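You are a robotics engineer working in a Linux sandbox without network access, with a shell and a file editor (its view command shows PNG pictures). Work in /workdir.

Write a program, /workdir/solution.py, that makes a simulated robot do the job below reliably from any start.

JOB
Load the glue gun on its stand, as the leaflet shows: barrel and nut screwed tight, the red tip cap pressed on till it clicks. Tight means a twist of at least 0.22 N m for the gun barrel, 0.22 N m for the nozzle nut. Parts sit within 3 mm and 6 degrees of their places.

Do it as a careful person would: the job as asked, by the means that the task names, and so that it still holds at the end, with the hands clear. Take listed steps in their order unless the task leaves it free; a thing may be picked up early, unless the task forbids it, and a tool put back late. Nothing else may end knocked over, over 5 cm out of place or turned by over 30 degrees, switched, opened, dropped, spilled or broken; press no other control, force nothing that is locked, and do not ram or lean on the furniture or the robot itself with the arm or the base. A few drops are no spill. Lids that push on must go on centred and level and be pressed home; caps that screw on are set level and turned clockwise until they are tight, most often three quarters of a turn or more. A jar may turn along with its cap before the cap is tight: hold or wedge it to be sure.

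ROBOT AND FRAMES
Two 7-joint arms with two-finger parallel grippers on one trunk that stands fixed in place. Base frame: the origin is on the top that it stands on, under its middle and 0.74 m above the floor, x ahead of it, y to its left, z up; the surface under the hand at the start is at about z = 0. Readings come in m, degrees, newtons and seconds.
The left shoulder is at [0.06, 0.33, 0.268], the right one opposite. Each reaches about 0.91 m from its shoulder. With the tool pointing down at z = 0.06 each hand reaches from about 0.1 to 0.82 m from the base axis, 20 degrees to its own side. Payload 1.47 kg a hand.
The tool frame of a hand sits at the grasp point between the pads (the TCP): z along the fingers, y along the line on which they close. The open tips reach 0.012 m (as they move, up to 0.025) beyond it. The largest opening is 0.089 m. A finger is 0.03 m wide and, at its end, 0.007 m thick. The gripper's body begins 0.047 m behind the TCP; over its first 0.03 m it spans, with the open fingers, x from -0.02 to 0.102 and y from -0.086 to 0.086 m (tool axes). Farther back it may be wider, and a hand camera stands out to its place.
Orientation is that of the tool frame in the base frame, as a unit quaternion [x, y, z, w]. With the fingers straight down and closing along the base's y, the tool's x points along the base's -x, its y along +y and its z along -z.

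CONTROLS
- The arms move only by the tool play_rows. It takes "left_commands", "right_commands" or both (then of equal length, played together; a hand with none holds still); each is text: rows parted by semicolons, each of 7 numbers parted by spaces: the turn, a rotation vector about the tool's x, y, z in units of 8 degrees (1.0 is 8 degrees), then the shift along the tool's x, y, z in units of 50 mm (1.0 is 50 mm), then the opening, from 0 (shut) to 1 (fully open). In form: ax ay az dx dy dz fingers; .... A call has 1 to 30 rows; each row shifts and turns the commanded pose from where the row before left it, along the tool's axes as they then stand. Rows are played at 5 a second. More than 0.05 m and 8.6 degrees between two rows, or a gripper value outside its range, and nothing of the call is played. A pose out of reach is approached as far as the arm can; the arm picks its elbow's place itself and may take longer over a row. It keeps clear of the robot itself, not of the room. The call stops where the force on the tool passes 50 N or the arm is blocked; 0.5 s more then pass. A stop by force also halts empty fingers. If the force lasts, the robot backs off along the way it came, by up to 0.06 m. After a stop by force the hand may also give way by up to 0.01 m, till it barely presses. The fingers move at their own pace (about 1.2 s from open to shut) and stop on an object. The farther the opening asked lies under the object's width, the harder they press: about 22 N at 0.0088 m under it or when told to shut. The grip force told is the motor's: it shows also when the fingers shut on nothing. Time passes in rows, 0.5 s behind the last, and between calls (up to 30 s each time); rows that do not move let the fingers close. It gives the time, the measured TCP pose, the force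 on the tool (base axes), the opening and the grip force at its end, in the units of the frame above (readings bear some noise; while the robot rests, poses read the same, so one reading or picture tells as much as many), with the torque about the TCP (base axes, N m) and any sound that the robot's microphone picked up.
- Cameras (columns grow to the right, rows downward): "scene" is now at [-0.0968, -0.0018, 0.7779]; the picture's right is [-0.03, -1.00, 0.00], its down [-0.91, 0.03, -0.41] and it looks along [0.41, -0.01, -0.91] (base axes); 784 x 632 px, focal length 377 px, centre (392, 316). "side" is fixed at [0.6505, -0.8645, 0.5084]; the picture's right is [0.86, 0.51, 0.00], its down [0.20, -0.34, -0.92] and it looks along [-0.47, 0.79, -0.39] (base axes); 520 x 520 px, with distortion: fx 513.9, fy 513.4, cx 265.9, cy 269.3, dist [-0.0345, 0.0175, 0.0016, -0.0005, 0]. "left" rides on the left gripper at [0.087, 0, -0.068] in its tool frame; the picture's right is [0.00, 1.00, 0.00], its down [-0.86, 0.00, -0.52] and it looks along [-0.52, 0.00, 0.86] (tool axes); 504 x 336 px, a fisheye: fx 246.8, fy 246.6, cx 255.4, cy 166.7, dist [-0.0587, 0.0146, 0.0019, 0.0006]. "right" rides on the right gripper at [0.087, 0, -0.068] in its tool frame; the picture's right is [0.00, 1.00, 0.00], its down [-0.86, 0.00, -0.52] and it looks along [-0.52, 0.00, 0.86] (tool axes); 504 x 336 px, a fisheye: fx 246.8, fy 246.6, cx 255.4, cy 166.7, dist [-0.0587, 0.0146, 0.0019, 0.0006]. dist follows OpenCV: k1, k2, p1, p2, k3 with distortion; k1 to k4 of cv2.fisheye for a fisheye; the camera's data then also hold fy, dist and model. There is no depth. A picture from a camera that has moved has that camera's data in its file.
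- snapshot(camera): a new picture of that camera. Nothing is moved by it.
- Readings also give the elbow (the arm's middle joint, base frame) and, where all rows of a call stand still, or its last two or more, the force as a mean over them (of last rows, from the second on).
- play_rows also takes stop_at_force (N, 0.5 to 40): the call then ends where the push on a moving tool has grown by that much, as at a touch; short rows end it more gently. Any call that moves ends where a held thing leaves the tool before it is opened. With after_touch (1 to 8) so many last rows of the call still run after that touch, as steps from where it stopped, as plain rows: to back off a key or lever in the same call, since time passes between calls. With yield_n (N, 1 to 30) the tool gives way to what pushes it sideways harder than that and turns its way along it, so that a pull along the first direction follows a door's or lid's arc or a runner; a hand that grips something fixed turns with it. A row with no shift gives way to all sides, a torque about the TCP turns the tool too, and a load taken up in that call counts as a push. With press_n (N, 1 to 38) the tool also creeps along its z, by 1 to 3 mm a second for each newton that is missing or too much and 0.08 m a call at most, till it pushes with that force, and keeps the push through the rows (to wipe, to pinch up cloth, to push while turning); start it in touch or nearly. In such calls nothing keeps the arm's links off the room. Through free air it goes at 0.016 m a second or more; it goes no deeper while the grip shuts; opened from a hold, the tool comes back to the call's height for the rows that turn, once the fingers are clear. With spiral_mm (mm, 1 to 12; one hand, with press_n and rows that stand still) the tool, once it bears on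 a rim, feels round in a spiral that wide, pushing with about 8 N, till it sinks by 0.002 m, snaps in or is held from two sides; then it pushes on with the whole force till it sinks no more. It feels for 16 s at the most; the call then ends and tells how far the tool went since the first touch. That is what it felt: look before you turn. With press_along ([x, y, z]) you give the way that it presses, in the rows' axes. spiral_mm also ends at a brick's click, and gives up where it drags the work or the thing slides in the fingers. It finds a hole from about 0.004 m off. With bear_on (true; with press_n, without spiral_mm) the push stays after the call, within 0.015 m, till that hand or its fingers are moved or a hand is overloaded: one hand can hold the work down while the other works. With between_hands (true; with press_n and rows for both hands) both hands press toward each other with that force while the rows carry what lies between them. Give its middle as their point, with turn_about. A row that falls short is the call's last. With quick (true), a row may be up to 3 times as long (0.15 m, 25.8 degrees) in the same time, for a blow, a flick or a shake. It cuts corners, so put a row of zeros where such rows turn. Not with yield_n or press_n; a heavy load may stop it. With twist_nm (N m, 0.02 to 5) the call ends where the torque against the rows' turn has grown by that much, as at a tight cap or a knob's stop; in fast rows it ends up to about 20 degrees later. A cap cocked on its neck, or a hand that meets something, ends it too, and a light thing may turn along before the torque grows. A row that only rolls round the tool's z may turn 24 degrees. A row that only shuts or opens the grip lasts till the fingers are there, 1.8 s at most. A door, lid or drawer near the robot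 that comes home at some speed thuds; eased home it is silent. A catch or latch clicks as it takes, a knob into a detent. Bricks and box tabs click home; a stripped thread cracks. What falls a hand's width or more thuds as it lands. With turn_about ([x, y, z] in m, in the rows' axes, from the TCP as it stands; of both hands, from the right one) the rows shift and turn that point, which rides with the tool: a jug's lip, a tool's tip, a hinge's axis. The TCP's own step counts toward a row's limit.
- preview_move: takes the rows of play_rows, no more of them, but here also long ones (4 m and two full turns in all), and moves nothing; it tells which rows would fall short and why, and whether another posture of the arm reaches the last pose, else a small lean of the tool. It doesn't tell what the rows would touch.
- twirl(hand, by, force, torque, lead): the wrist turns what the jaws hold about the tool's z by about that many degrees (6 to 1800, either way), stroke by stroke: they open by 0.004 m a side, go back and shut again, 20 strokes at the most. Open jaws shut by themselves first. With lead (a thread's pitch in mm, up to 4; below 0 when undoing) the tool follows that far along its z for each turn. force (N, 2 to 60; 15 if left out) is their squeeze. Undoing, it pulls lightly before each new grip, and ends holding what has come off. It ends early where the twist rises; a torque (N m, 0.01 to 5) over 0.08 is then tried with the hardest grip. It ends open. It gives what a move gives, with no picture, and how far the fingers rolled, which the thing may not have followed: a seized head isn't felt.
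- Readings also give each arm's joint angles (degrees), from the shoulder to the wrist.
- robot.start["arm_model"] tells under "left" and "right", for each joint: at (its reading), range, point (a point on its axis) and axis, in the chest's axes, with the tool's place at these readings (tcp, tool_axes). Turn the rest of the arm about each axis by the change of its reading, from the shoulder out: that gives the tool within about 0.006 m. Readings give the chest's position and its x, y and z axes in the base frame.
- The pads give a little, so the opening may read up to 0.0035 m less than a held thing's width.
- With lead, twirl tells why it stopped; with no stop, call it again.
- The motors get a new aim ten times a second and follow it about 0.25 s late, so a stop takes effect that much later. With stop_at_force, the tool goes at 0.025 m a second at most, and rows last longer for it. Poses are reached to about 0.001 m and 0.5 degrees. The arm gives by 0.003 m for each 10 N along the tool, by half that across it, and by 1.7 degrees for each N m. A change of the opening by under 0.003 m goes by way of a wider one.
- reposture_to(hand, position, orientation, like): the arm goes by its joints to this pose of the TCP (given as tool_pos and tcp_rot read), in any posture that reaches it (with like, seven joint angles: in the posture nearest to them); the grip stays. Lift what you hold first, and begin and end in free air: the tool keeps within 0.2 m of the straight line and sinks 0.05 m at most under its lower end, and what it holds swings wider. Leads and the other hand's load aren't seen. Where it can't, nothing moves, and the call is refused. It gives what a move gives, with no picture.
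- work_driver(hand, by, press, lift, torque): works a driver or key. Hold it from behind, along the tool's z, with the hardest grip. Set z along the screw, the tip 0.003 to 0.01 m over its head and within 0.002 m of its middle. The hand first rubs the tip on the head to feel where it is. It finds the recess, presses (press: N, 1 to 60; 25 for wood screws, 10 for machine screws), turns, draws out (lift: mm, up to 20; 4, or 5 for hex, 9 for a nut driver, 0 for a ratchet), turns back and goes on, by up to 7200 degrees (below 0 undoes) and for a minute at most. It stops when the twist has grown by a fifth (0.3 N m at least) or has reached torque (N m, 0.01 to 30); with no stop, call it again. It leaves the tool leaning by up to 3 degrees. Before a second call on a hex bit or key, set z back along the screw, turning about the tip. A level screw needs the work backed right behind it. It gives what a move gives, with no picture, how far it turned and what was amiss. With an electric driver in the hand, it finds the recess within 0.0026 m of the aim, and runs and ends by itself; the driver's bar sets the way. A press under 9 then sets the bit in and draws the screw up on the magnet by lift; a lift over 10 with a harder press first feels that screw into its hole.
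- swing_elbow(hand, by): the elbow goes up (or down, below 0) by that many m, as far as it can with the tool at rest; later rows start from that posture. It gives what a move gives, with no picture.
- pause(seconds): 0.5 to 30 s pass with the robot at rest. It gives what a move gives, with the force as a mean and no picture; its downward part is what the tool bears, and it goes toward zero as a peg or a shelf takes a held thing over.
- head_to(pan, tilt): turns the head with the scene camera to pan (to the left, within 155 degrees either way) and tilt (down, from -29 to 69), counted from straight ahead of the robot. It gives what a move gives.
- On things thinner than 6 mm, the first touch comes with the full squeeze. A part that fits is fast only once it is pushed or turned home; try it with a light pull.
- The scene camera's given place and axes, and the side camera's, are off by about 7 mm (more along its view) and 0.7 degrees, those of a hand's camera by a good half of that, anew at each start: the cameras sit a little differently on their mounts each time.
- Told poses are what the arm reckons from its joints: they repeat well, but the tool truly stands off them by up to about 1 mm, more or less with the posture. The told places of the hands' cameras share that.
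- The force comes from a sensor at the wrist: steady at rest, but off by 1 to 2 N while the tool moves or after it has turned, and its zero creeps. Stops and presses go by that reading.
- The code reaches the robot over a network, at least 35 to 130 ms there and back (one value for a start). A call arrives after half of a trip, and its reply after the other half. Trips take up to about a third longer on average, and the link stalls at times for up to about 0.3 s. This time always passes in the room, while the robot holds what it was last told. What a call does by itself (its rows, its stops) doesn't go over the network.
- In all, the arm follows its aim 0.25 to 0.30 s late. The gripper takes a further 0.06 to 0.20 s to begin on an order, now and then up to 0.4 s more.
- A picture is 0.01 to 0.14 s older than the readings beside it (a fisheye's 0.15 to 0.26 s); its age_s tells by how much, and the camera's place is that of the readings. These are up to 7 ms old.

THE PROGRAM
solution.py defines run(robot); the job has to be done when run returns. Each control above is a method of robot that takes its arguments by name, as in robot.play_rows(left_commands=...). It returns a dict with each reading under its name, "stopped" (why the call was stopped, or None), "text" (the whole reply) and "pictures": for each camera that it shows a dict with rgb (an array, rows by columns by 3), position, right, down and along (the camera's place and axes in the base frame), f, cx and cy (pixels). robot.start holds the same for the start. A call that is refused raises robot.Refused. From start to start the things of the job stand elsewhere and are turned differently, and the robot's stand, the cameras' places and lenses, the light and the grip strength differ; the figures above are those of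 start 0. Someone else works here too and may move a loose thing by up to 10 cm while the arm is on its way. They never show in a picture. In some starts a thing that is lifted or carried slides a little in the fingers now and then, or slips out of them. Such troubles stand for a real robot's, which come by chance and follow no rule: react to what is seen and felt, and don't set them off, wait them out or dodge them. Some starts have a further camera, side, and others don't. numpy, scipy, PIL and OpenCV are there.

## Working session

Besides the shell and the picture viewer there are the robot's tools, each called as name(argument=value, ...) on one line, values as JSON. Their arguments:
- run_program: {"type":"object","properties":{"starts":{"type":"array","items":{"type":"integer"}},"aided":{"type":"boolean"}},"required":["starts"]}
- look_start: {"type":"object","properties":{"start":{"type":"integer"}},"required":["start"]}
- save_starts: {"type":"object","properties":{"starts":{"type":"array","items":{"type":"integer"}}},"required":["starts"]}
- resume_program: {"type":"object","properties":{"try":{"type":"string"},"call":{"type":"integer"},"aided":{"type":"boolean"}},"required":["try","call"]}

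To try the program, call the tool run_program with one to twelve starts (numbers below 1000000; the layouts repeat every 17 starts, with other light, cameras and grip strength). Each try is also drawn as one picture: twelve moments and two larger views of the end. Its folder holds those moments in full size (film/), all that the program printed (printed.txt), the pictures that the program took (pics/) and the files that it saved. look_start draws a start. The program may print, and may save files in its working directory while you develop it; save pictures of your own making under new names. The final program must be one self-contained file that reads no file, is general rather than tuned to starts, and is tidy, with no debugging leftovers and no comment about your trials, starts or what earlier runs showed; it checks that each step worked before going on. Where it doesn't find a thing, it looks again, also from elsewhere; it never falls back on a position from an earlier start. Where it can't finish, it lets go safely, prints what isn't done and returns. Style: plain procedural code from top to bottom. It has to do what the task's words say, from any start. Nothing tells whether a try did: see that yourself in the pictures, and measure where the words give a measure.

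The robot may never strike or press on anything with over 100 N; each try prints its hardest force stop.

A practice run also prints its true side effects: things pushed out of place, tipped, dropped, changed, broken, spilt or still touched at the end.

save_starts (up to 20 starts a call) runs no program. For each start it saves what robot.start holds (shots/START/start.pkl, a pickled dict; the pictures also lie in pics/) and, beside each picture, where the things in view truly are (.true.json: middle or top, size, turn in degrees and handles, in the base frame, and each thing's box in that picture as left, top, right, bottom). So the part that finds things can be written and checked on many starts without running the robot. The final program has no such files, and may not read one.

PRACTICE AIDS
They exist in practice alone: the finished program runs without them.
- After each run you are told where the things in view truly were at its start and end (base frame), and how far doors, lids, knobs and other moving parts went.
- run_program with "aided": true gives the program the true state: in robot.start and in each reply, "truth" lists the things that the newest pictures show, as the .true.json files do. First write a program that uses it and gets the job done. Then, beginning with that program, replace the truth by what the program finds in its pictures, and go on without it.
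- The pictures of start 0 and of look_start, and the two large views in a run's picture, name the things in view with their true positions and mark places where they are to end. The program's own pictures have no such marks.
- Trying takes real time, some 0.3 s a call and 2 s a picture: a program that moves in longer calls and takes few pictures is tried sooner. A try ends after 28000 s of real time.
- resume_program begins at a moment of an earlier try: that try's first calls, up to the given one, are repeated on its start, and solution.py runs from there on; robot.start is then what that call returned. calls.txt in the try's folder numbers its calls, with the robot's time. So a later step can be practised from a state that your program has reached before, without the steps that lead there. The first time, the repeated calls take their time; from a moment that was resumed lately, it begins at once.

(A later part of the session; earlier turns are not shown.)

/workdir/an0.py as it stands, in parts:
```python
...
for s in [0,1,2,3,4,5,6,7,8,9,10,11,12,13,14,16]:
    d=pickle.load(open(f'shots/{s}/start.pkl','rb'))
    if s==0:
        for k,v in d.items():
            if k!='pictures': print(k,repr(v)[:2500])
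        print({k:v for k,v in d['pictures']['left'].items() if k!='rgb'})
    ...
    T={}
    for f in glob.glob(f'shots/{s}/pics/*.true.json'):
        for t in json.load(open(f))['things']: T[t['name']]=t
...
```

View /workdir/pics/m0.png

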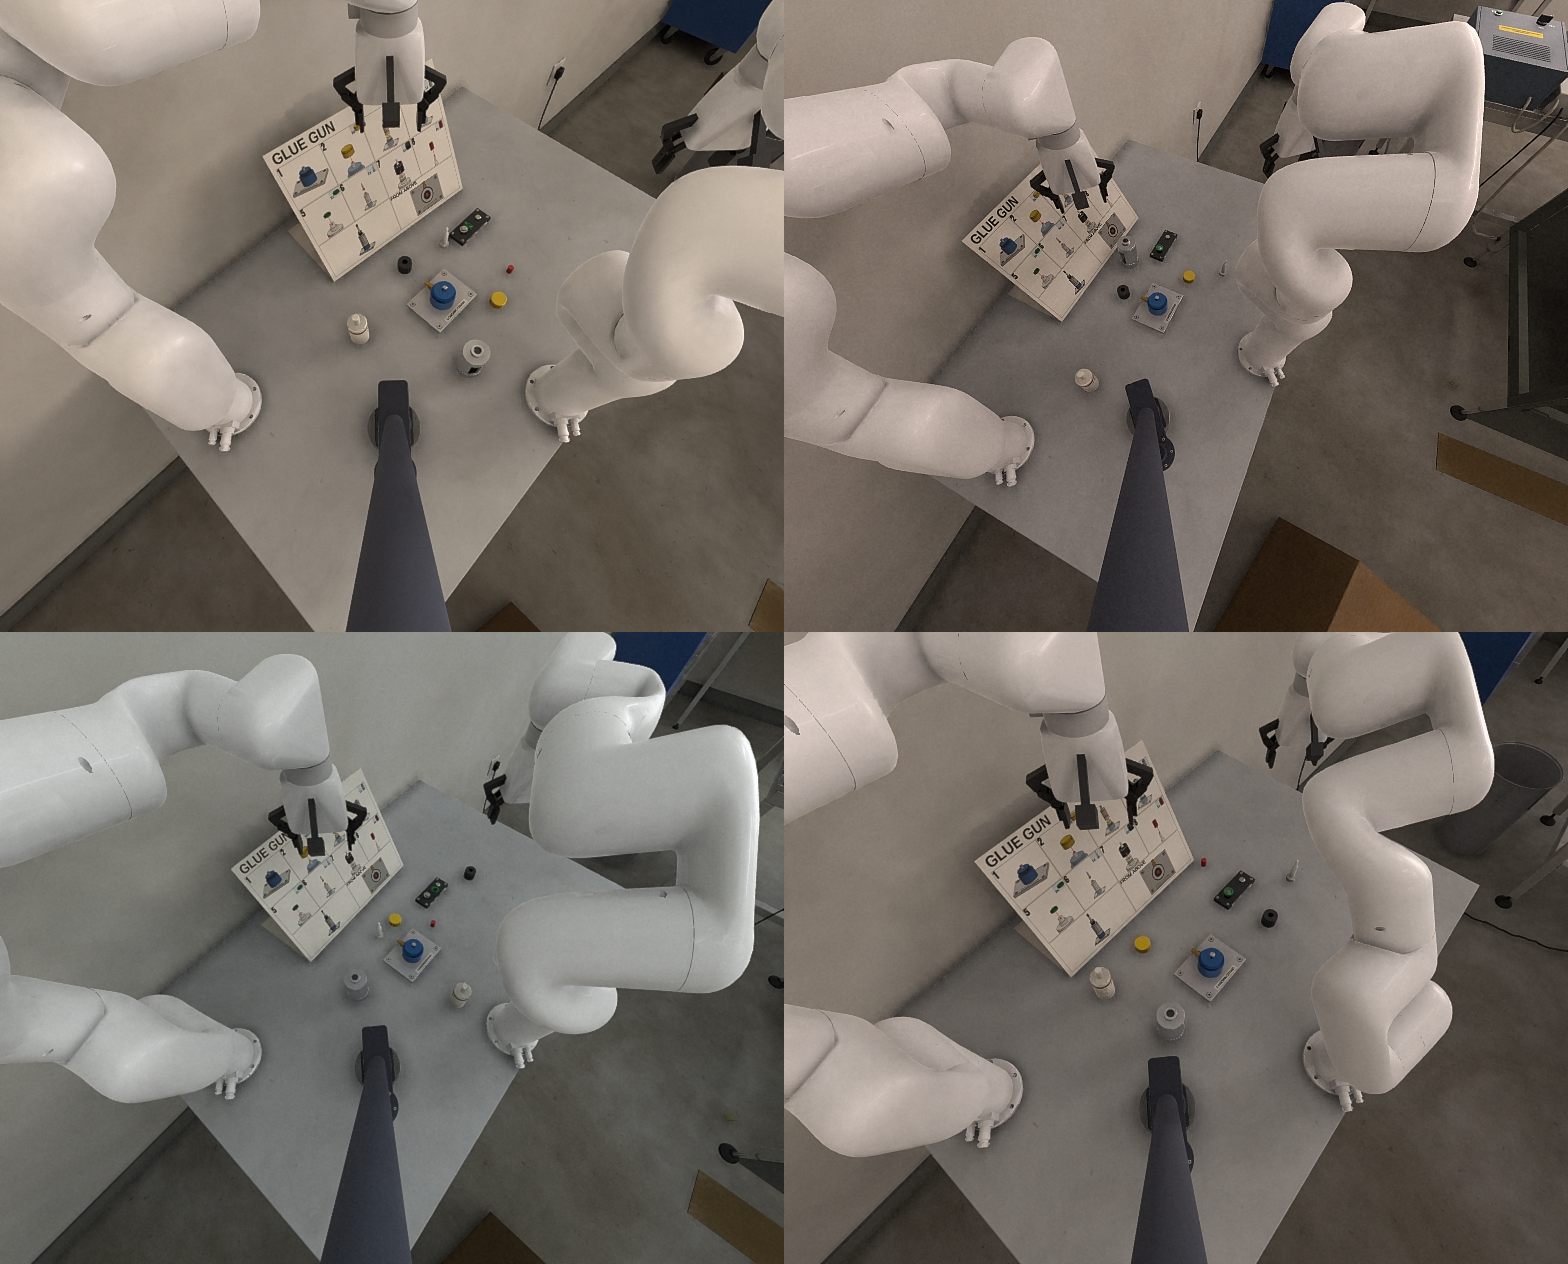

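View /workdir/pics/m1.png

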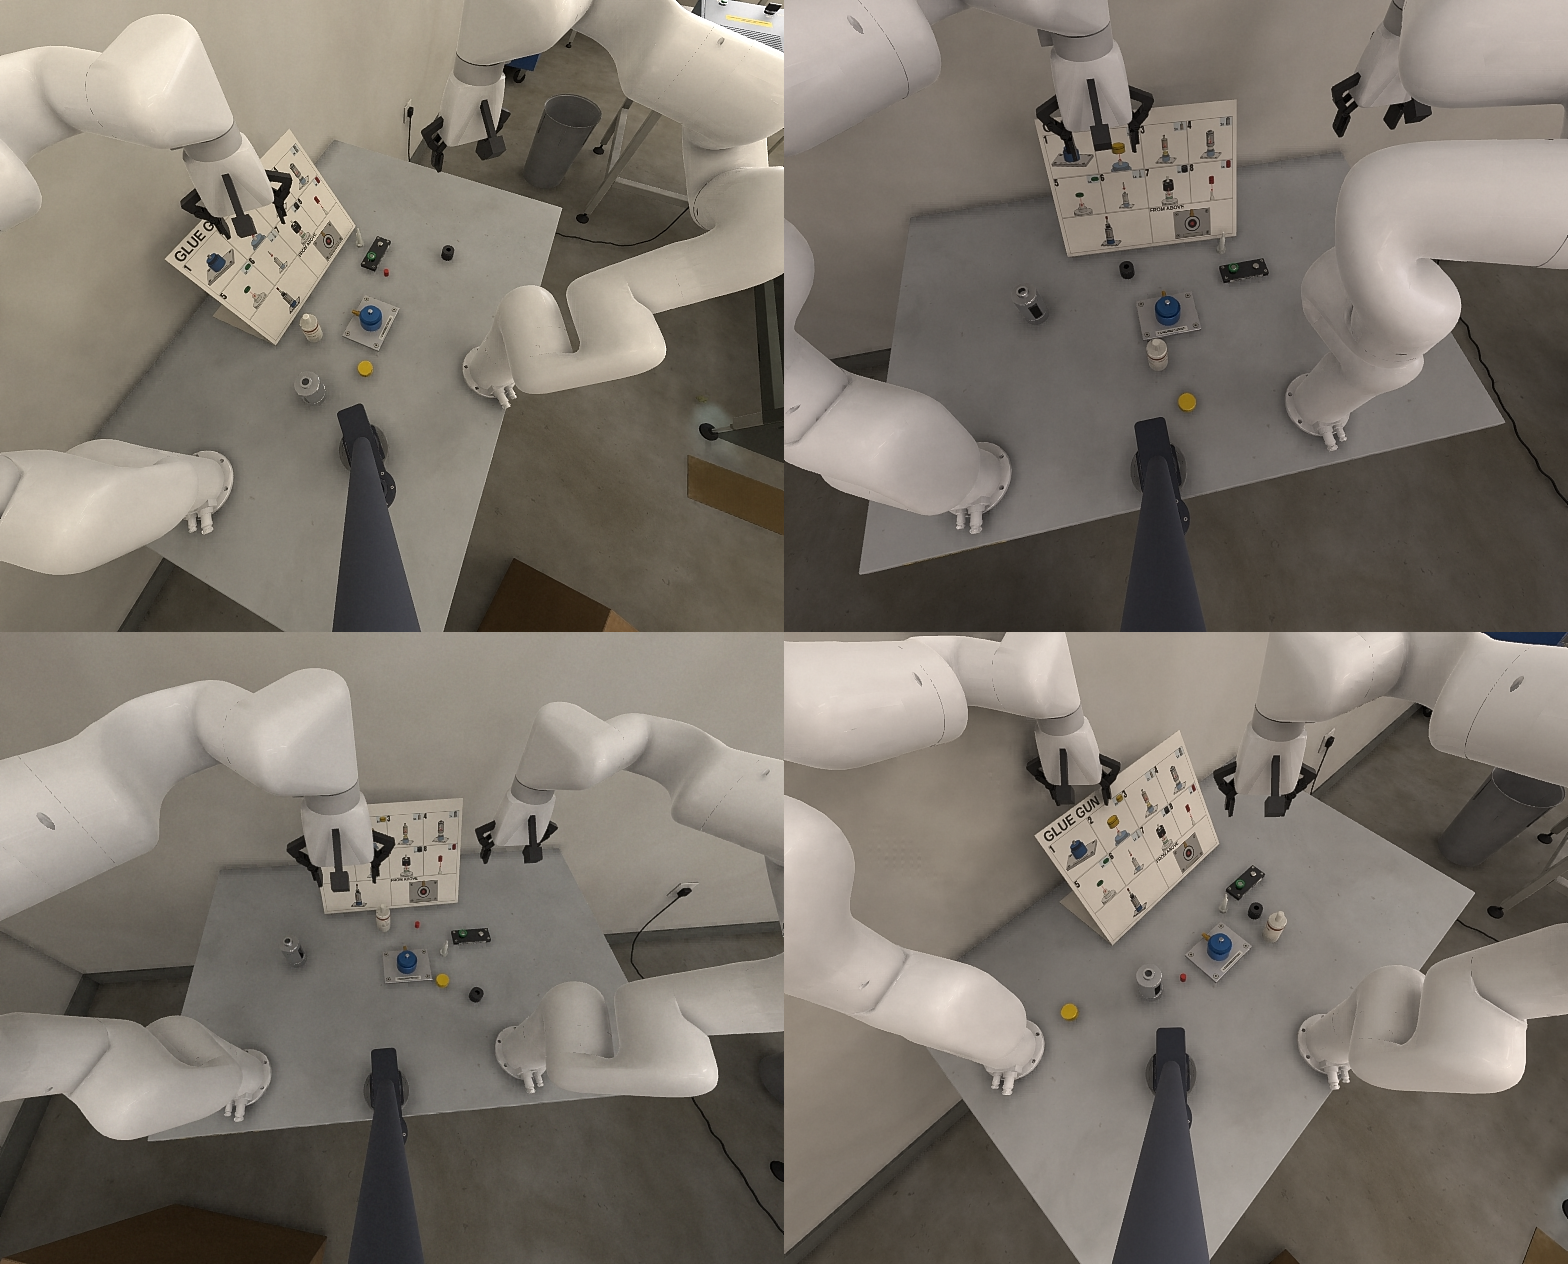

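View /workdir/pics/m2.png

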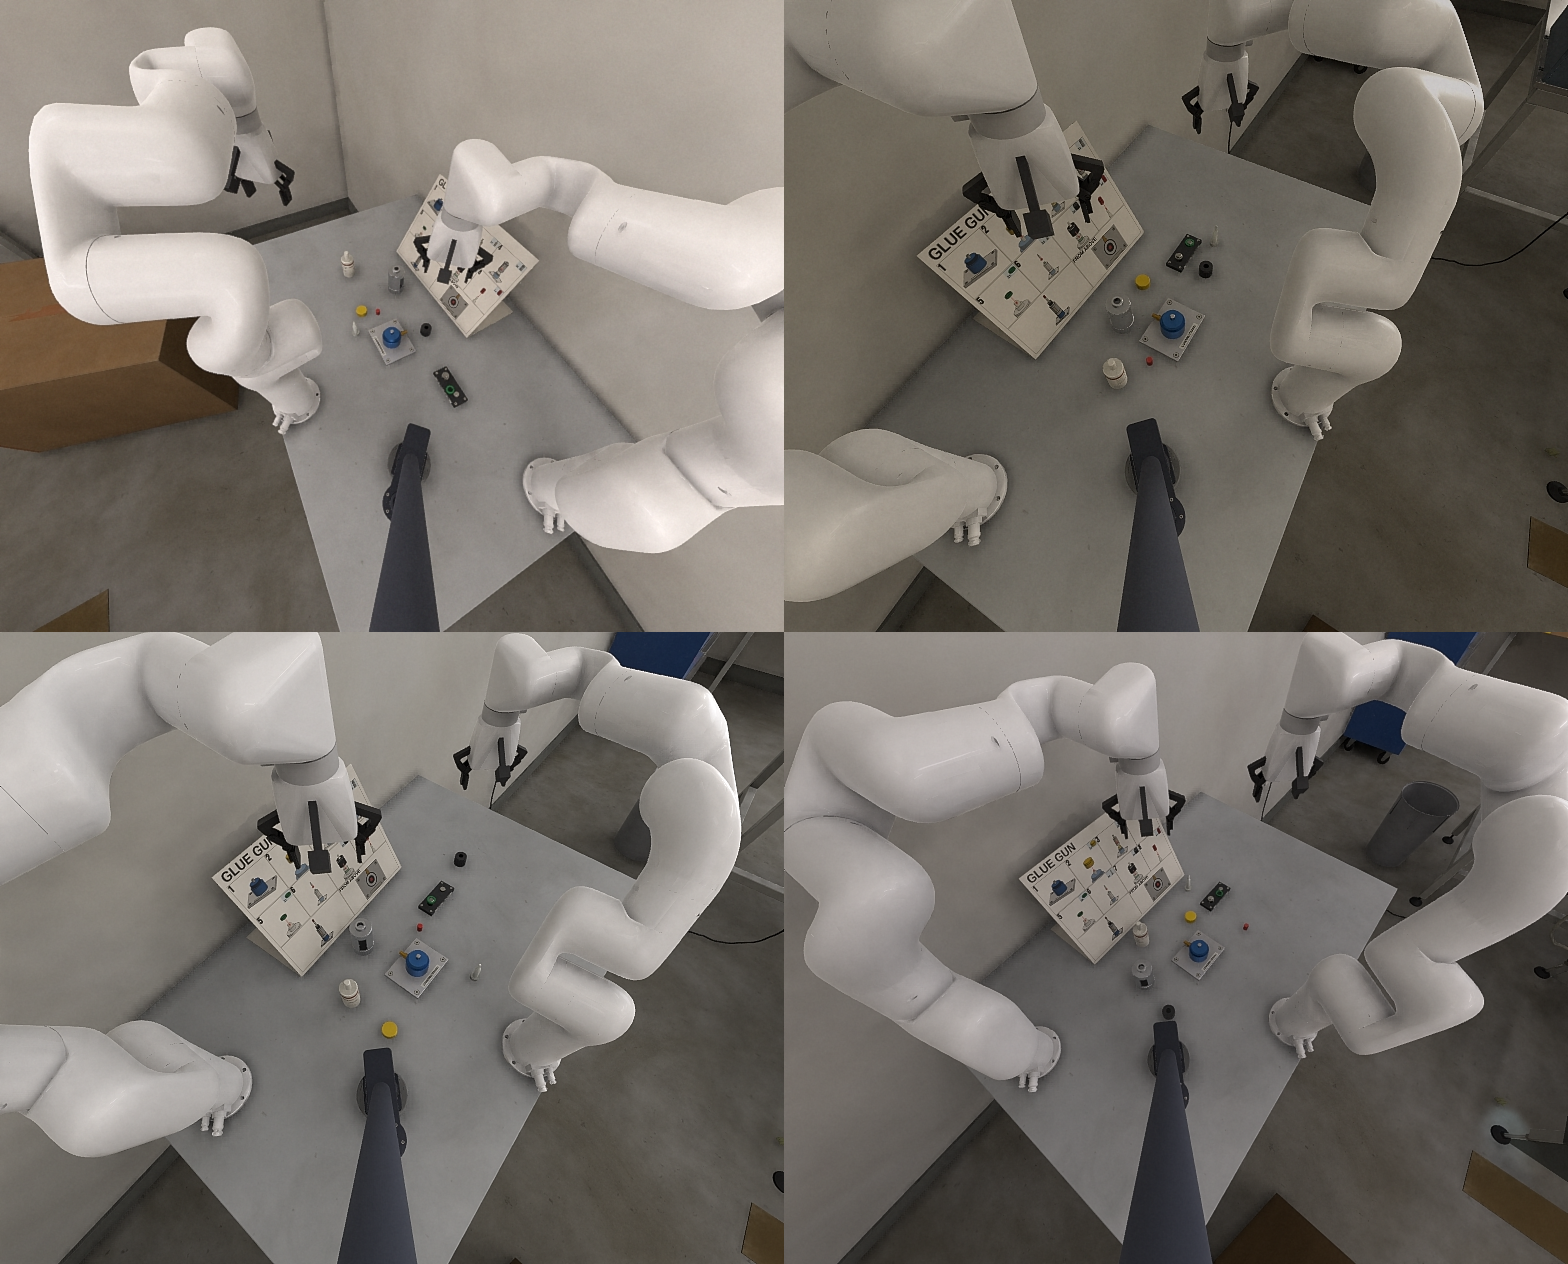

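View /workdir/pics/m3.png

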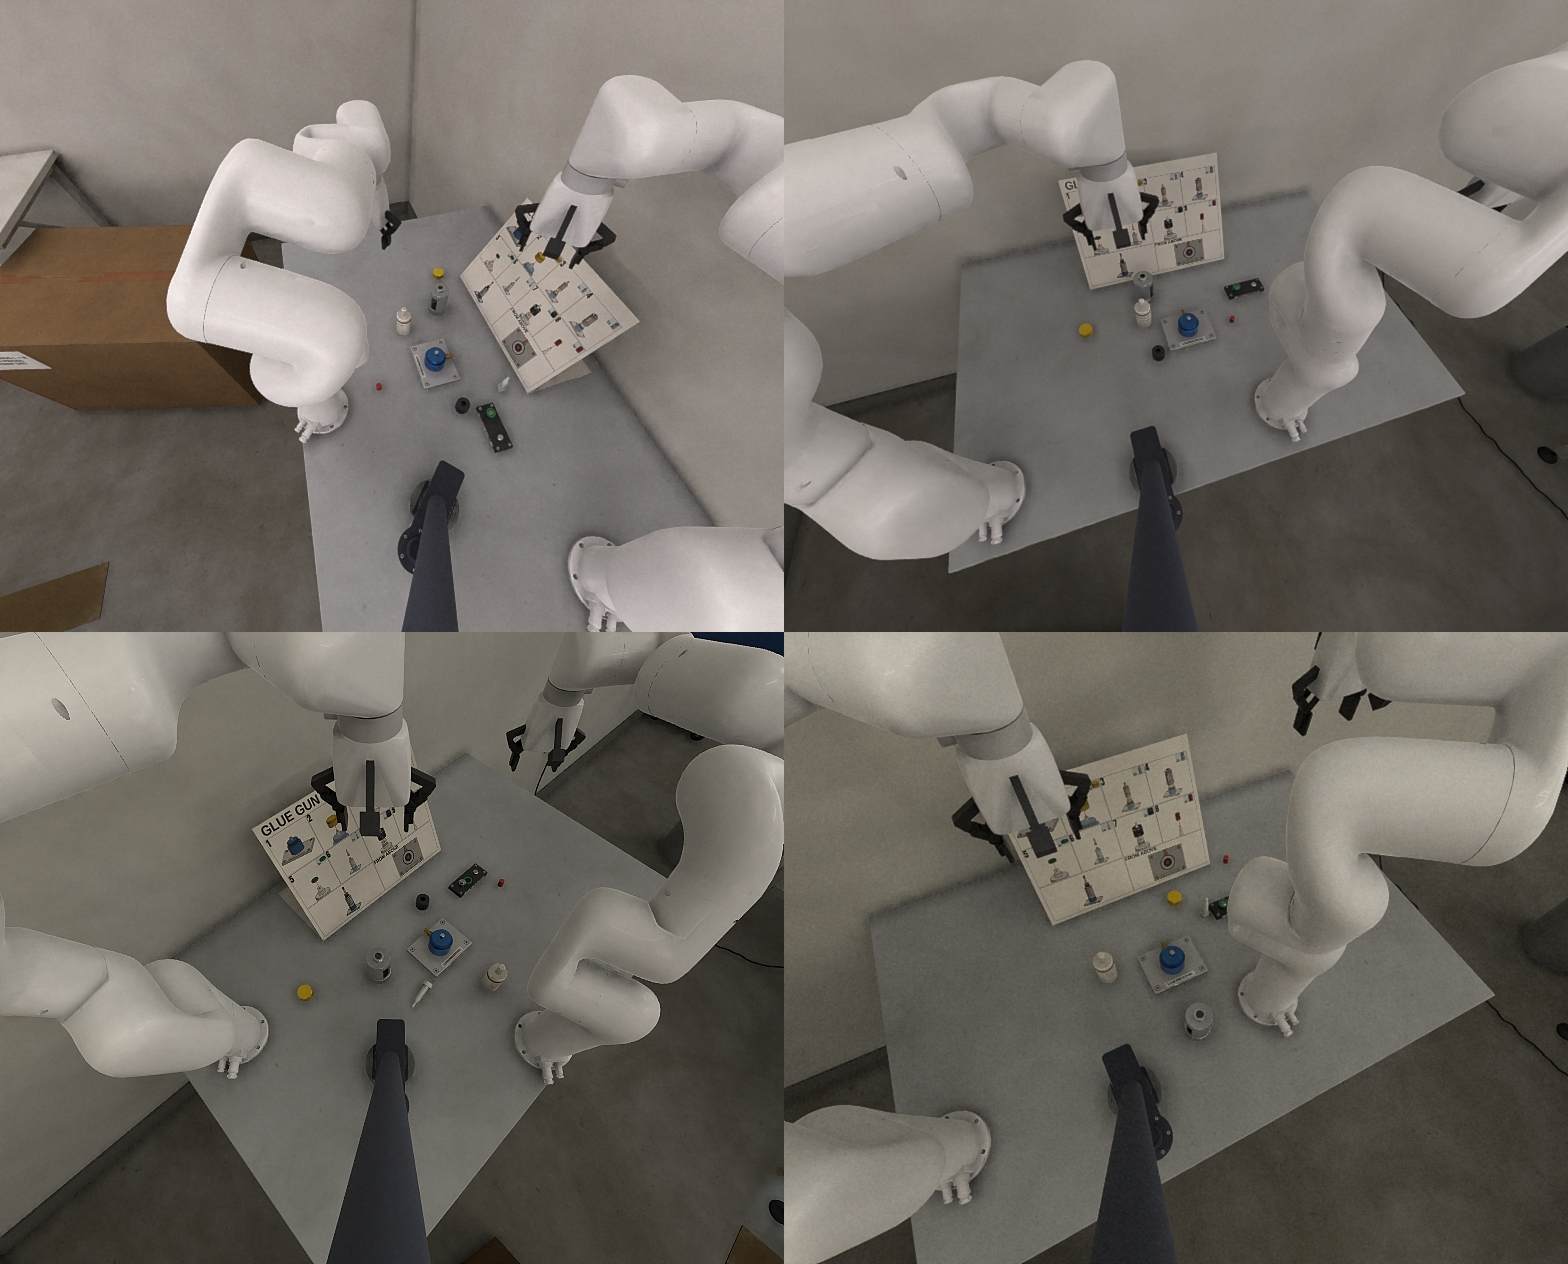

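save_starts(starts=[17,18,19,20,21,22,23,24,25,26,27,28,29,30,31,32,33,34,48,49])

```text
shots/17: start.pkl, pics/000_scene.true.json, pics/000_right.true.json, pics/000_left.true.json, pics/000_side.true.json
shots/18: start.pkl, pics/000_scene.true.json, pics/000_right.true.json, pics/000_left.true.json, pics/000_side.true.json
shots/19: start.pkl, pics/000_scene.true.json, pics/000_right.true.json, pics/000_left.true.json, pics/000_side.true.json
shots/20: start.pkl, pics/000_scene.true.json, pics/000_right.true.json, pics/000_left.true.json, pics/000_side.true.json
shots/21: start.pkl, pics/000_scene.true.json, pics/000_right.true.json, pics/000_left.true.json, pics/000_side.true.json
shots/22: start.pkl, pics/000_scene.true.json, pics/000_right.true.json, pics/000_left.true.json, pics/000_side.true.json
shots/23: start.pkl, pics/000_scene.true.json, pics/000_right.true.json, pics/000_left.true.json, pics/000_side.true.json
shots/24: start.pkl, pics/000_scene.true.json, pics/000_right.true.json, pics/000_left.true.json, pics/000_side.true.json
shots/25: start.pkl, pics/000_scene.true.json, pics/000_right.true.json, pics/000_left.true.json, pics/000_side.true.json
shots/26: start.pkl, pics/000_scene.true.json, pics/000_right.true.json, pics/000_left.true.json, pics/000_side.true.json
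shots/27: start.pkl, pics/000_scene.true.json, pics/000_right.true.json, pics/000_left.true.json, pics/000_side.true.json
shots/28: start.pkl, pics/000_scene.true.json, pics/000_right.true.json, pics/000_left.true.json, pics/000_side.true.json
shots/29: start.pkl, pics/000_scene.true.json, pics/000_right.true.json, pics/000_left.true.json, pics/000_side.true.json
shots/30: start.pkl, pics/000_scene.true.json, pics/000_right.true.json, pics/000_left.true.json, pics/000_side.true.json
shots/31: start.pkl, pics/000_scene.true.json, pics/000_right.true.json, pics/000_left.true.json, pics/000_side.true.json
shots/32: start.pkl, pics/000_scene.true.json, pics/000_right.true.json, pics/000_left.true.json, pics/000_side.true.json
shots/33: start.pkl, pics/000_scene.true.json, pics/000_right.true.json, pics/000_left.true.json, pics/000_side.true.json
shots/34: start.pkl, pics/000_scene.true.json, pics/000_right.true.json, pics/000_left.true.json, pics/000_side.true.json
shots/48: start.pkl, pics/000_scene.true.json, pics/000_right.true.json, pics/000_left.true.json, pics/000_side.true.json
start 49: the simulator could not run this start; take another
```

```bash
cd /workdir; cat > an1.py <<'E'
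import pickle,json,glob,numpy as np,cv2,os
S=sorted(int(x) for x in os.listdir('shots'))
for s in sorted(S,key=lambda s:(s%17,s)):
    if not os.path.exists(f'shots/{s}/start.pkl'): continue
    d=pickle.load(open(f'shots/{s}/start.pkl','rb'))
    T={}
    for f in glob.glob(f'shots/{s}/pics/*.true.json'):
        for t in json.load(open(f))['things']: T[t['name']]=t
    p=d['pictures']
    print(s%17,s,len(p),p['scene']['f'],p['scene']['rgb'].shape[:2],p['left']['f'],p['left'].get('model'),p['left']['rgb'].shape[:2],' '.join(f"{n.split()[-1][:4]}{t['centre']}{t['tilt'] or ''}" for n,t in sorted(T.items())).replace(', ',','))
E
python3 an1.py
```

```text
0 0 4 377.3 (632, 784) 246.8 fisheye (336, 504) nozz[0.431,-0.132,0.034] barr[0.127,-0.159,0.05] leaf[0.543,0.029,0.133] seal[0.472,-0.192,0.021]39 nut[0.369,-0.034,0.015] disc[0.275,-0.24,0.009] cart[0.201,0.069,0.051] cap[0.353,-0.279,0.01]
0 17 4 337.0 (632, 784) 246.8 fisheye (336, 504) nozz[0.431,-0.132,0.034] barr[0.127,-0.159,0.05] leaf[0.543,0.029,0.133] seal[0.472,-0.192,0.021]39 nut[0.369,-0.034,0.015] disc[0.275,-0.24,0.009] cart[0.201,0.069,0.051] cap[0.353,-0.279,0.01]
0 34 4 337.1 (632, 784) 246.8 fisheye (336, 504) nozz[0.431,-0.132,0.034] barr[0.127,-0.159,0.05] leaf[0.543,0.029,0.133] seal[0.472,-0.192,0.021]39 nut[0.369,-0.034,0.015] disc[0.275,-0.24,0.009] cart[0.201,0.069,0.051] cap[0.353,-0.279,0.01]
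1 1 4 306.7 (632, 784) 246.8 fisheye (336, 504) nozz[0.326,-0.334,0.034] barr[0.461,-0.084,0.05] leaf[0.541,0.062,0.133] seal[0.46,-0.18,0.027] nut[0.355,-0.036,0.015] disc[0.343,-0.232,0.009] cart[0.133,0.114,0.051] cap[0.286,-0.4,0.01]
1 18 4 312.4 (632, 784) 246.8 fisheye (336, 504) nozz[0.326,-0.335,0.034] barr[0.461,-0.084,0.05] leaf[0.541,0.062,0.133] seal[0.46,-0.18,0.027] nut[0.355,-0.036,0.015] disc[0.343,-0.232,0.009] cart[0.133,0.114,0.051] cap[0.286,-0.4,0.01]
2 2 4 322.2 (632, 784) 246.8 fisheye (336, 504) nozz[0.349,-0.031,0.034] barr[0.19,0.036,0.05] leaf[0.503,0.086,0.133] seal[0.482,-0.208,0.015] nut[0.535,-0.325,0.015] disc[0.391,-0.08,0.009] cart[0.144,-0.212,0.051] cap[0.369,-0.185,0.01]
2 19 4 349.6 (632, 784) 246.8 fisheye (336, 504) nozz[0.349,-0.031,0.034] barr[0.19,0.036,0.05] leaf[0.503,0.086,0.133] seal[0.482,-0.208,0.015] nut[0.535,-0.325,0.015] disc[0.391,-0.08,0.009] cart[0.144,-0.212,0.051] cap[0.369,-0.185,0.01]
3 3 4 403.9 (632, 784) 246.8 fisheye (336, 504) nozz[0.504,-0.343,0.034] barr[0.151,-0.018,0.05] leaf[0.5,0.104,0.133] seal[0.46,-0.18,0.027] nut[0.386,-0.264,0.015] disc[0.347,0.028,0.009] cart[0.248,0.112,0.051] cap[0.567,-0.136,0.01]
3 20 4 308.0 (632, 784) 246.8 fisheye (336, 504) nozz[0.504,-0.343,0.034] barr[0.151,-0.018,0.05] leaf[0.5,0.104,0.133] seal[0.46,-0.18,0.027] nut[0.386,-0.264,0.015] disc[0.347,0.028,0.009] cart[0.248,0.112,0.051] cap[0.567,-0.136,0.01]
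4 4 4 338.7 (632, 784) 246.8 fisheye (336, 504) nozz[0.53,-0.168,0.034] barr[0.155,0.067,0.05] leaf[0.52,0.04,0.133] seal[0.46,-0.18,0.027] nut[0.403,-0.385,0.015] disc[0.169,-0.059,0.009] cart[0.3,0.029,0.051] cap[0.405,-0.202,0.01]
4 21 4 375.9 (632, 784) 246.8 fisheye (336, 504) nozz[0.53,-0.168,0.034] barr[0.155,0.067,0.05] leaf[0.52,0.04,0.133] seal[0.46,-0.18,0.027] nut[0.403,-0.385,0.015] disc[0.169,-0.059,0.009] cart[0.3,0.029,0.051] cap[0.405,-0.202,0.01]
5 5 4 391.9 (632, 784) 246.8 fisheye (336, 504) nozz[0.471,-0.244,0.034] barr[0.384,0.207,0.05] leaf[0.613,-0.089,0.133] seal[0.398,-0.252,0.027] nut[0.452,-0.009,0.015] disc[0.115,-0.077,0.009] cart[0.215,-0.038,0.051] cap[0.264,-0.401,0.01]
5 22 4 371.5 (632, 784) 246.8 fisheye (336, 504) nozz[0.471,-0.244,0.034] barr[0.384,0.207,0.05] leaf[0.613,-0.089,0.133] seal[0.398,-0.252,0.027] nut[0.452,-0.009,0.015] disc[0.115,-0.077,0.009] cart[0.215,-0.038,0.051] cap[0.264,-0.401,0.01]
6 6 4 313.5 (632, 784) 246.8 fisheye (336, 504) nozz[0.35,-0.191,0.034] barr[0.368,0.228,0.05] leaf[0.621,-0.055,0.133] seal[0.398,-0.252,0.027] nut[0.211,-0.252,0.015] disc[0.261,-0.171,0.009] cart[0.46,-0.026,0.051] cap[0.451,-0.127,0.01]
6 23 4 334.4 (632, 784) 246.8 fisheye (336, 504) nozz[0.35,-0.191,0.034] barr[0.368,0.228,0.05] leaf[0.621,-0.055,0.133] seal[0.398,-0.252,0.027] nut[0.211,-0.252,0.015] disc[0.261,-0.171,0.009] cart[0.46,-0.026,0.051] cap[0.451,-0.127,0.01]
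7 7 4 362.9 (632, 784) 246.8 fisheye (336, 504) nozz[0.399,-0.134,0.034] barr[0.186,0.044,0.05] leaf[0.521,0.071,0.133] seal[0.46,-0.18,0.027] nut[0.386,-0.213,0.015] disc[0.135,0.22,0.009] cart[0.324,-0.245,0.051] cap[0.212,-0.029,0.01]
7 24 4 341.3 (632, 784) 246.8 fisheye (336, 504) nozz[0.399,-0.134,0.034] barr[0.186,0.044,0.05] leaf[0.521,0.071,0.133] seal[0.46,-0.18,0.027] nut[0.386,-0.213,0.015] disc[0.135,0.22,0.009] cart[0.324,-0.245,0.051] cap[0.212,-0.029,0.01]
8 8 4 293.4 (632, 784) 246.8 fisheye (336, 504) nozz[0.301,0.256,0.034] barr[0.509,0.193,0.05] leaf[0.603,0.022,0.133] seal[0.212,-0.056,0.015] nut[0.374,0.054,0.015] disc[0.378,0.266,0.009] cart[0.521,0.369,0.051] cap[0.392,0.216,0.01]
8 25 4 310.2 (632, 784) 246.8 fisheye (336, 504) nozz[0.301,0.256,0.034] barr[0.509,0.193,0.05] leaf[0.603,0.021,0.133] seal[0.212,-0.056,0.015] nut[0.374,0.054,0.015] disc[0.378,0.266,0.009] cart[0.521,0.369,0.051] cap[0.392,0.216,0.01]
9 9 4 379.5 (632, 784) 246.8 fisheye (336, 504) nozz[0.491,-0.283,0.034] barr[0.327,-0.009,0.05] leaf[0.502,0.102,0.133] seal[0.499,-0.219,0.015] nut[0.41,-0.234,0.015] disc[0.419,-0.078,0.009] cart[0.198,0.029,0.051] cap[0.217,-0.045,0.01]
9 26 4 360.8 (632, 784) 246.8 fisheye (336, 504) nozz[0.491,-0.283,0.034] barr[0.327,-0.009,0.05] leaf[0.502,0.102,0.133] seal[0.499,-0.219,0.015] nut[0.41,-0.234,0.015] disc[0.419,-0.078,0.009] cart[0.198,0.029,0.051] cap[0.217,-0.045,0.01]
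10 10 4 359.5 (632, 784) 246.8 fisheye (336, 504) nozz[0.24,-0.248,0.034] barr[0.358,0.01,0.05] leaf[0.51,0.092,0.133] seal[0.46,-0.18,0.027] nut[0.599,-0.29,0.015] disc[0.134,-0.03,0.009] cart[0.219,0.049,0.051] cap[0.389,-0.139,0.01]
10 27 4 292.4 (632, 784) 246.8 fisheye (336, 504) nozz[0.24,-0.248,0.034] barr[0.358,0.01,0.05] leaf[0.51,0.092,0.133] seal[0.46,-0.18,0.027] nut[0.599,-0.29,0.015] disc[0.134,-0.03,0.009] cart[0.219,0.049,0.051] cap[0.389,-0.139,0.01]
11 11 4 300.3 (632, 784) 246.8 fisheye (336, 504) nozz[0.523,-0.117,0.034] barr[0.218,0.045,0.05] leaf[0.5,0.104,0.133] seal[0.482,-0.211,0.015] nut[0.119,-0.011,0.015] disc[0.408,-0.109,0.009] cart[0.345,0.044,0.051] cap[0.353,-0.27,0.01]
11 28 4 406.2 (632, 784) 246.8 fisheye (336, 504) nozz[0.523,-0.117,0.034] barr[0.218,0.045,0.05] leaf[0.5,0.104,0.133] seal[0.482,-0.211,0.015] nut[0.119,-0.011,0.015] disc[0.408,-0.109,0.009] cart[0.345,0.044,0.051] cap[0.353,-0.27,0.01]
12 12 4 321.6 (632, 784) 246.8 fisheye (336, 504) nozz[0.33,-0.039,0.034] barr[0.481,0.215,0.05] leaf[0.562,-0.014,0.133] seal[0.245,-0.035,0.027] nut[0.233,0.03,0.015] disc[0.606,0.271,0.009] cart[0.366,0.268,0.051] cap[0.175,0.237,0.01]
12 29 4 325.3 (632, 784) 246.8 fisheye (336, 504) nozz[0.33,-0.039,0.034] barr[0.481,0.216,0.05] leaf[0.562,-0.014,0.133] seal[0.245,-0.035,0.027] nut[0.232,0.03,0.015] disc[0.606,0.271,0.009] cart[0.366,0.269,0.051] cap[0.175,0.237,0.01]
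13 13 4 330.0 (632, 784) 246.8 fisheye (336, 504) nozz[0.317,-0.45,0.034] barr[0.456,-0.096,0.05] leaf[0.622,-0.158,0.133] seal[0.398,-0.352,0.027] nut[0.267,-0.083,0.015] disc[0.391,0.085,0.009] cart[0.379,-0.073,0.051] cap[0.309,-0.305,0.01]
13 30 4 379.1 (632, 784) 246.8 fisheye (336, 504) nozz[0.317,-0.45,0.034] barr[0.456,-0.096,0.05] leaf[0.622,-0.158,0.133] seal[0.398,-0.352,0.027] nut[0.267,-0.083,0.015] disc[0.391,0.085,0.009] cart[0.379,-0.073,0.051] cap[0.309,-0.305,0.01]
14 14 4 354.9 (632, 784) 246.8 fisheye (336, 504) nozz[0.156,-0.066,0.008]97 barr[0.21,0.029,0.05] leaf[0.506,0.086,0.133] seal[0.471,-0.196,0.015] nut[0.402,-0.075,0.015] disc[0.156,0.197,0.009] cart[0.189,-0.229,0.051] cap[0.47,-0.286,0.01]
14 31 4 312.2 (632, 784) 246.8 fisheye (336, 504) nozz[0.156,-0.066,0.008]97 barr[0.21,0.029,0.05] leaf[0.506,0.086,0.133] seal[0.471,-0.196,0.015] nut[0.402,-0.075,0.015] disc[0.156,0.197,0.009] cart[0.189,-0.229,0.051] cap[0.47,-0.286,0.01]
14 48 4 360.3 (632, 784) 246.8 fisheye (336, 504) nozz[0.156,-0.066,0.008]97 barr[0.21,0.029,0.05] leaf[0.506,0.086,0.133] seal[0.471,-0.196,0.015] nut[0.402,-0.075,0.015] disc[0.156,0.197,0.009] cart[0.189,-0.229,0.051] cap[0.47,-0.286,0.01]
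15 32 4 381.8 (632, 784) 246.8 fisheye (336, 504) nozz[0.416,-0.25,0.034] barr[0.148,0.038,0.05] leaf[0.5,0.104,0.133] seal[0.495,-0.217,0.019]24 nut[0.16,-0.174,0.015] disc[0.417,-0.05,0.009] cart[0.315,0.042,0.051] cap[0.529,-0.348,0.01]
16 16 4 378.9 (632, 784) 246.8 fisheye (336, 504) nozz[0.304,-0.307,0.034] barr[0.065,-0.163,0.05] leaf[0.527,-0.18,0.133] seal[0.298,-0.352,0.027] nut[0.238,-0.444,0.015] disc[0.372,-0.259,0.009] cart[0.258,-0.042,0.051] cap[0.422,-0.431,0.01]
16 33 4 389.8 (632, 784) 246.8 fisheye (336, 504) nozz[0.304,-0.307,0.034] barr[0.065,-0.163,0.05] leaf[0.527,-0.18,0.133] seal[0.298,-0.352,0.027] nut[0.238,-0.444,0.015] disc[0.372,-0.259,0.009] cart[0.258,-0.042,0.051] cap[0.422,-0.431,0.01]
```

```bash
cd /workdir; mkdir -p dev; cat > dev/lib0.py <<'E'
import numpy as np, cv2, pickle, time
from scipy.spatial.transform import Rotation as Rot
S={}
def note(r):
    S['r']=r
    return r
def pose(h):
    r=S['r']; return np.array(r[h+'_tool_pos']),Rot.from_quat(r[h+'_tcp_rot']).as_matrix()
def down(yaw,pitch=0):
    # yaw: heading in which the hand camera looks; pitch: fingers lean forward
    return (Rot.from_euler('z',yaw,degrees=True)*Rot.from_euler('y',180-pitch,degrees=True)).as_matrix()
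def rows_to(p0,R0,p1,R1,g,step=0.04,astep=8):
    rv=Rot.from_matrix(R0.T@R1).as_rotvec()
    n=int(max(1,np.ceil(np.linalg.norm(p1-p0)/step),np.ceil(np.degrees(np.linalg.norm(rv))/astep)))
    out=[]
    for i in range(n):
        R=R0@Rot.from_rotvec(rv*i/n).as_matrix()
        out.append(list(np.degrees(rv)/n/8)+list(R.T@(p1-p0)/n/0.05)+[g])
    return out
def txt(rows): return '; '.join(' '.join('%.5f'%v for v in r) for r in rows)
def play(h,rows,**k):
    for i in range(0,len(rows),30):
        r=note(S['robot'].play_rows(**{h+'_commands':txt(rows[i:i+30])},**k))
        if r['stopped']: print('STOP',r['stopped']); break
    return r
def go(h,p,R=None,g=None,step=0.04,**k):
    p0,R0=pose(h)
    if R is None: R=R0
    if g is None: g=S.get('g'+h,1)
    S['g'+h]=g
    r=play(h,rows_to(p0,R0,np.array(p,float),R,g,step),**k)
    p1,R1=pose(h)
    print('go',h,np.round(p,4),'err',np.round((p1-p)*1000,1),np.round(np.degrees(Rot.from_matrix(R.T@R1).as_rotvec()),2),'F',r[h+'_wrist_force'],'w',r[h+'_gripper_width'],r[h+'_grasp_force'],'t',r['time'],r[h+'_joint angles'])
    return r
def grip(h,g):
    S['g'+h]=g
    r=play(h,[[0]*6+[g]])
    print('grip',g,r[h+'_gripper_width'],r[h+'_grasp_force'],r[h+'_wrist_force'],r[h+'_tool_pos'],r['time'])
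    return r
CAM=np.array([0.087,0,-0.068]);ALONG=np.array([-0.517,0,0.856])
def look(h,target,R,dist):
    p=np.array(target)-R@(CAM+ALONG*dist)
    go(h,p,R)
    return snap(h)
def snap(c):
    return note(S['robot'].snapshot(camera=c))
E
cat dev/lib0.py > solution.py; cat >> solution.py <<'E'
def run(robot):
    S['robot']=robot; note(robot.start)
    print(robot.start['truth'])
    c=np.array([0.5,0.104,0.133]); w=np.array([.707,-.707,0]); u=np.array([.707*.574,.707*.574,.819])
    r=go('left',[0.3,0,0.36],down(45,15))
    print(r['text']); print(list(r), list(r['pictures']))
    for b in (0.07,-0.03):
        for a in (-0.13,0,0.13):
            r=look('left',c+a*w+b*u,down(45,15),0.19)
    print(r['text'],list(r))
    go('left',[0.3,0.3,0.35],down(0))
    go('right',[0.45,-0.25,0.25],down(0))
    for p,yaw in (([0.47,-0.19,0.02],45),([0.47,-0.19,0.02],-45),([0.504,-0.343,0.034],0),([0.386,-0.264,0.015],0),([0.31,-0.12,0.03],45),([0.347,0.028,0.009],90),([0.151,-0.018,0.05],90),([0.248,0.112,0.05],90),([0.567,-0.136,0.01],45)):
        R=down(yaw)
        q=np.array(p); 
        top=max(2*p[2],0.04)
        t=np.array([p[0],p[1],top+0.04])+R[:,0]*(-0.01)
        go('right',[t[0],t[1],0.2],R)
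        go('right',t,R); snap('right')
        go('right',[t[0],t[1],0.2],R)
E
```

```text
(no output)
```

run_program(starts=[3], aided=true)

```text
start 3: the program crashed; ended at 4 s after 3 calls; force stops 0; side effects: none; picture: runs/003_start3/film.png
truly, at the start (base frame, m): pusher disc middle [0.347, 0.028, 0.009], turned -73.0 degrees; short glue cartridge middle [0.248, 0.112, 0.051], turned 39.0 degrees; neck seal middle [0.46, -0.18, 0.027], turned -45.0 degrees; bead nozzle middle [0.504, -0.343, 0.034], turned 9.0 degrees; gun barrel middle [0.151, -0.018, 0.05], turned 175.0 degrees; nozzle nut middle [0.386, -0.264, 0.015], turned -151.0 degrees; tip cap middle [0.567, -0.136, 0.01], turned 45.0 degrees; leaflet middle [0.5, 0.104, 0.133], turned -45.0 degrees
truly, at the end (base frame, m): pusher disc middle [0.347, 0.028, 0.009], turned -73.0 degrees; short glue cartridge middle [0.248, 0.112, 0.051], turned 39.0 degrees; neck seal middle [0.46, -0.18, 0.027], turned -45.0 degrees; bead nozzle middle [0.504, -0.343, 0.034], turned 9.0 degrees; gun barrel middle [0.151, -0.018, 0.05], turned 175.0 degrees; nozzle nut middle [0.386, -0.264, 0.015], turned -151.0 degrees; tip cap middle [0.567, -0.136, 0.01], turned 45.0 degrees; leaflet middle [0.5, 0.104, 0.133], turned -45.0 degrees
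567, -0.136, 0.01], 'size': [0.014, 0.014, 0.02], 'yaw': 45.0, 'tilt': 0, 'foot_top_z': [0.0, 0.02]}, {'name': 'leaflet', 'centre': [0.5, 0.104, 0.133], 'size': [0.42, 0.193, 0.265], 'yaw': -45.0, 'tilt': 0, 'foot_top_z': [0.0, 0.265]}]
go left [0.3  0.   0.36] err [-0.3 -0.  -0.2] [ 0.13 -0.11 -0.23] F [-1.6, 0.5, 0.5] w 0.0887 0.0 t 1.8 [41.2, -11.4, 18.8, 107.3, -11.0, 87.2, -74.4]
time: 1.8
left_tool_pos: [0.2997, -0.0, 0.3598]
left_tcp_rot: [-0.381, 0.915, 0.049, 0.122]
left_wrist_force: [-1.6, 0.5, 0.5]
left_ft_torque: [-0.1, -0.2, -0.04]
left_gripper_width: 0.0887
left_grasp_force: 0.0
left_joint angles: [41.2, -11.4, 18.8, 107.3, -11.0, 87.2, -74.4]
left_elbow: [0.0418, 0.3231, 0.5649]
right_tool_pos: [0.6649, -0.3296, 0.2154]
right_tcp_rot: [0.0, 1.0, 0.0, -0.001]
right_wrist_force: [-0.1, 0.2, 0.2]
right_ft_torque: [-0.03, -0.01, 0.0]
right_gripper_width: 0.0887
right_grasp_force: 0.0
right_joint angles: [34.5, 35.8, -48.5, 81.3, 26.9, 74.9, 164.4]
right_elbow: [0.2469, -0.249, 0.4851]
left joints allow a turn about the tool's z of: [100.0, -290.0]
chest position: [-0.0001, -0.0002, 0.2681]
chest axes: [[1.0, 0.0, 0.0], [0.0, 1.0, 0.0], [0.0, 0.0, 1.0]]
head pan, tilt: [-5.1, 62.0]
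['stopped', 'text', 'time', 'left_tool_pos', 'left_tcp_rot', 'left_wrist_force', 'left_ft_torque', 'left_gripper_width', 'left_grasp_force', 'left_joint angles', 'left_elbow', 'right_tool_pos', 'right_tcp_rot', 'right_wrist_force', 'right_ft_torque', 'right_gripper_width', 'right_grasp_force', 'right_joint angles', 'right_elbow', "left joints allow a turn about the tool's z of", 'chest position', 'chest axes', 'head pan, tilt', 'truth', 'pictures'] []
go left [0.4115 0.1993 0.2788] err [0.9 0.4 0.4] [-0.03  0.06  0.05] F [-1.6, 0.4, 0.6] w 0.0887 0.1 t 4.0 [30.8, -23.8, -2.1, 133.5, -16.5, 66.9, -100.1]
Traceback (most recent call last):
  File "solution.py", line 55, in run
    r=look('left',c+a*w+b*u,down(45,15),0.19)
  File "solution.py", line 43, in look
    go(h,p,R)
    ~~^^^^^^^
  File "solution.py", line 27, in go
    p0,R0=pose(h)
          ~~~~^^^
  File "solution.py", line 8, in pose
    r=S['r']; return np.array(r[h+'_tool_pos']),Rot.from_quat(r[h+'_tcp_rot']).as_matrix()
                              ~^^^^^^^^^^^^^^^
KeyError: 'left_tool_pos'
```

```bash
cd /workdir; python3 - <<'E'
import re
for f in ('dev/lib0.py','solution.py'):
    s=open(f).read()
    s=s.replace("return note(S['robot'].snapshot(camera=c))","return S['robot'].snapshot(camera=c)")
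    open(f,'w').write(s)
E
```

```text
(no output)
```

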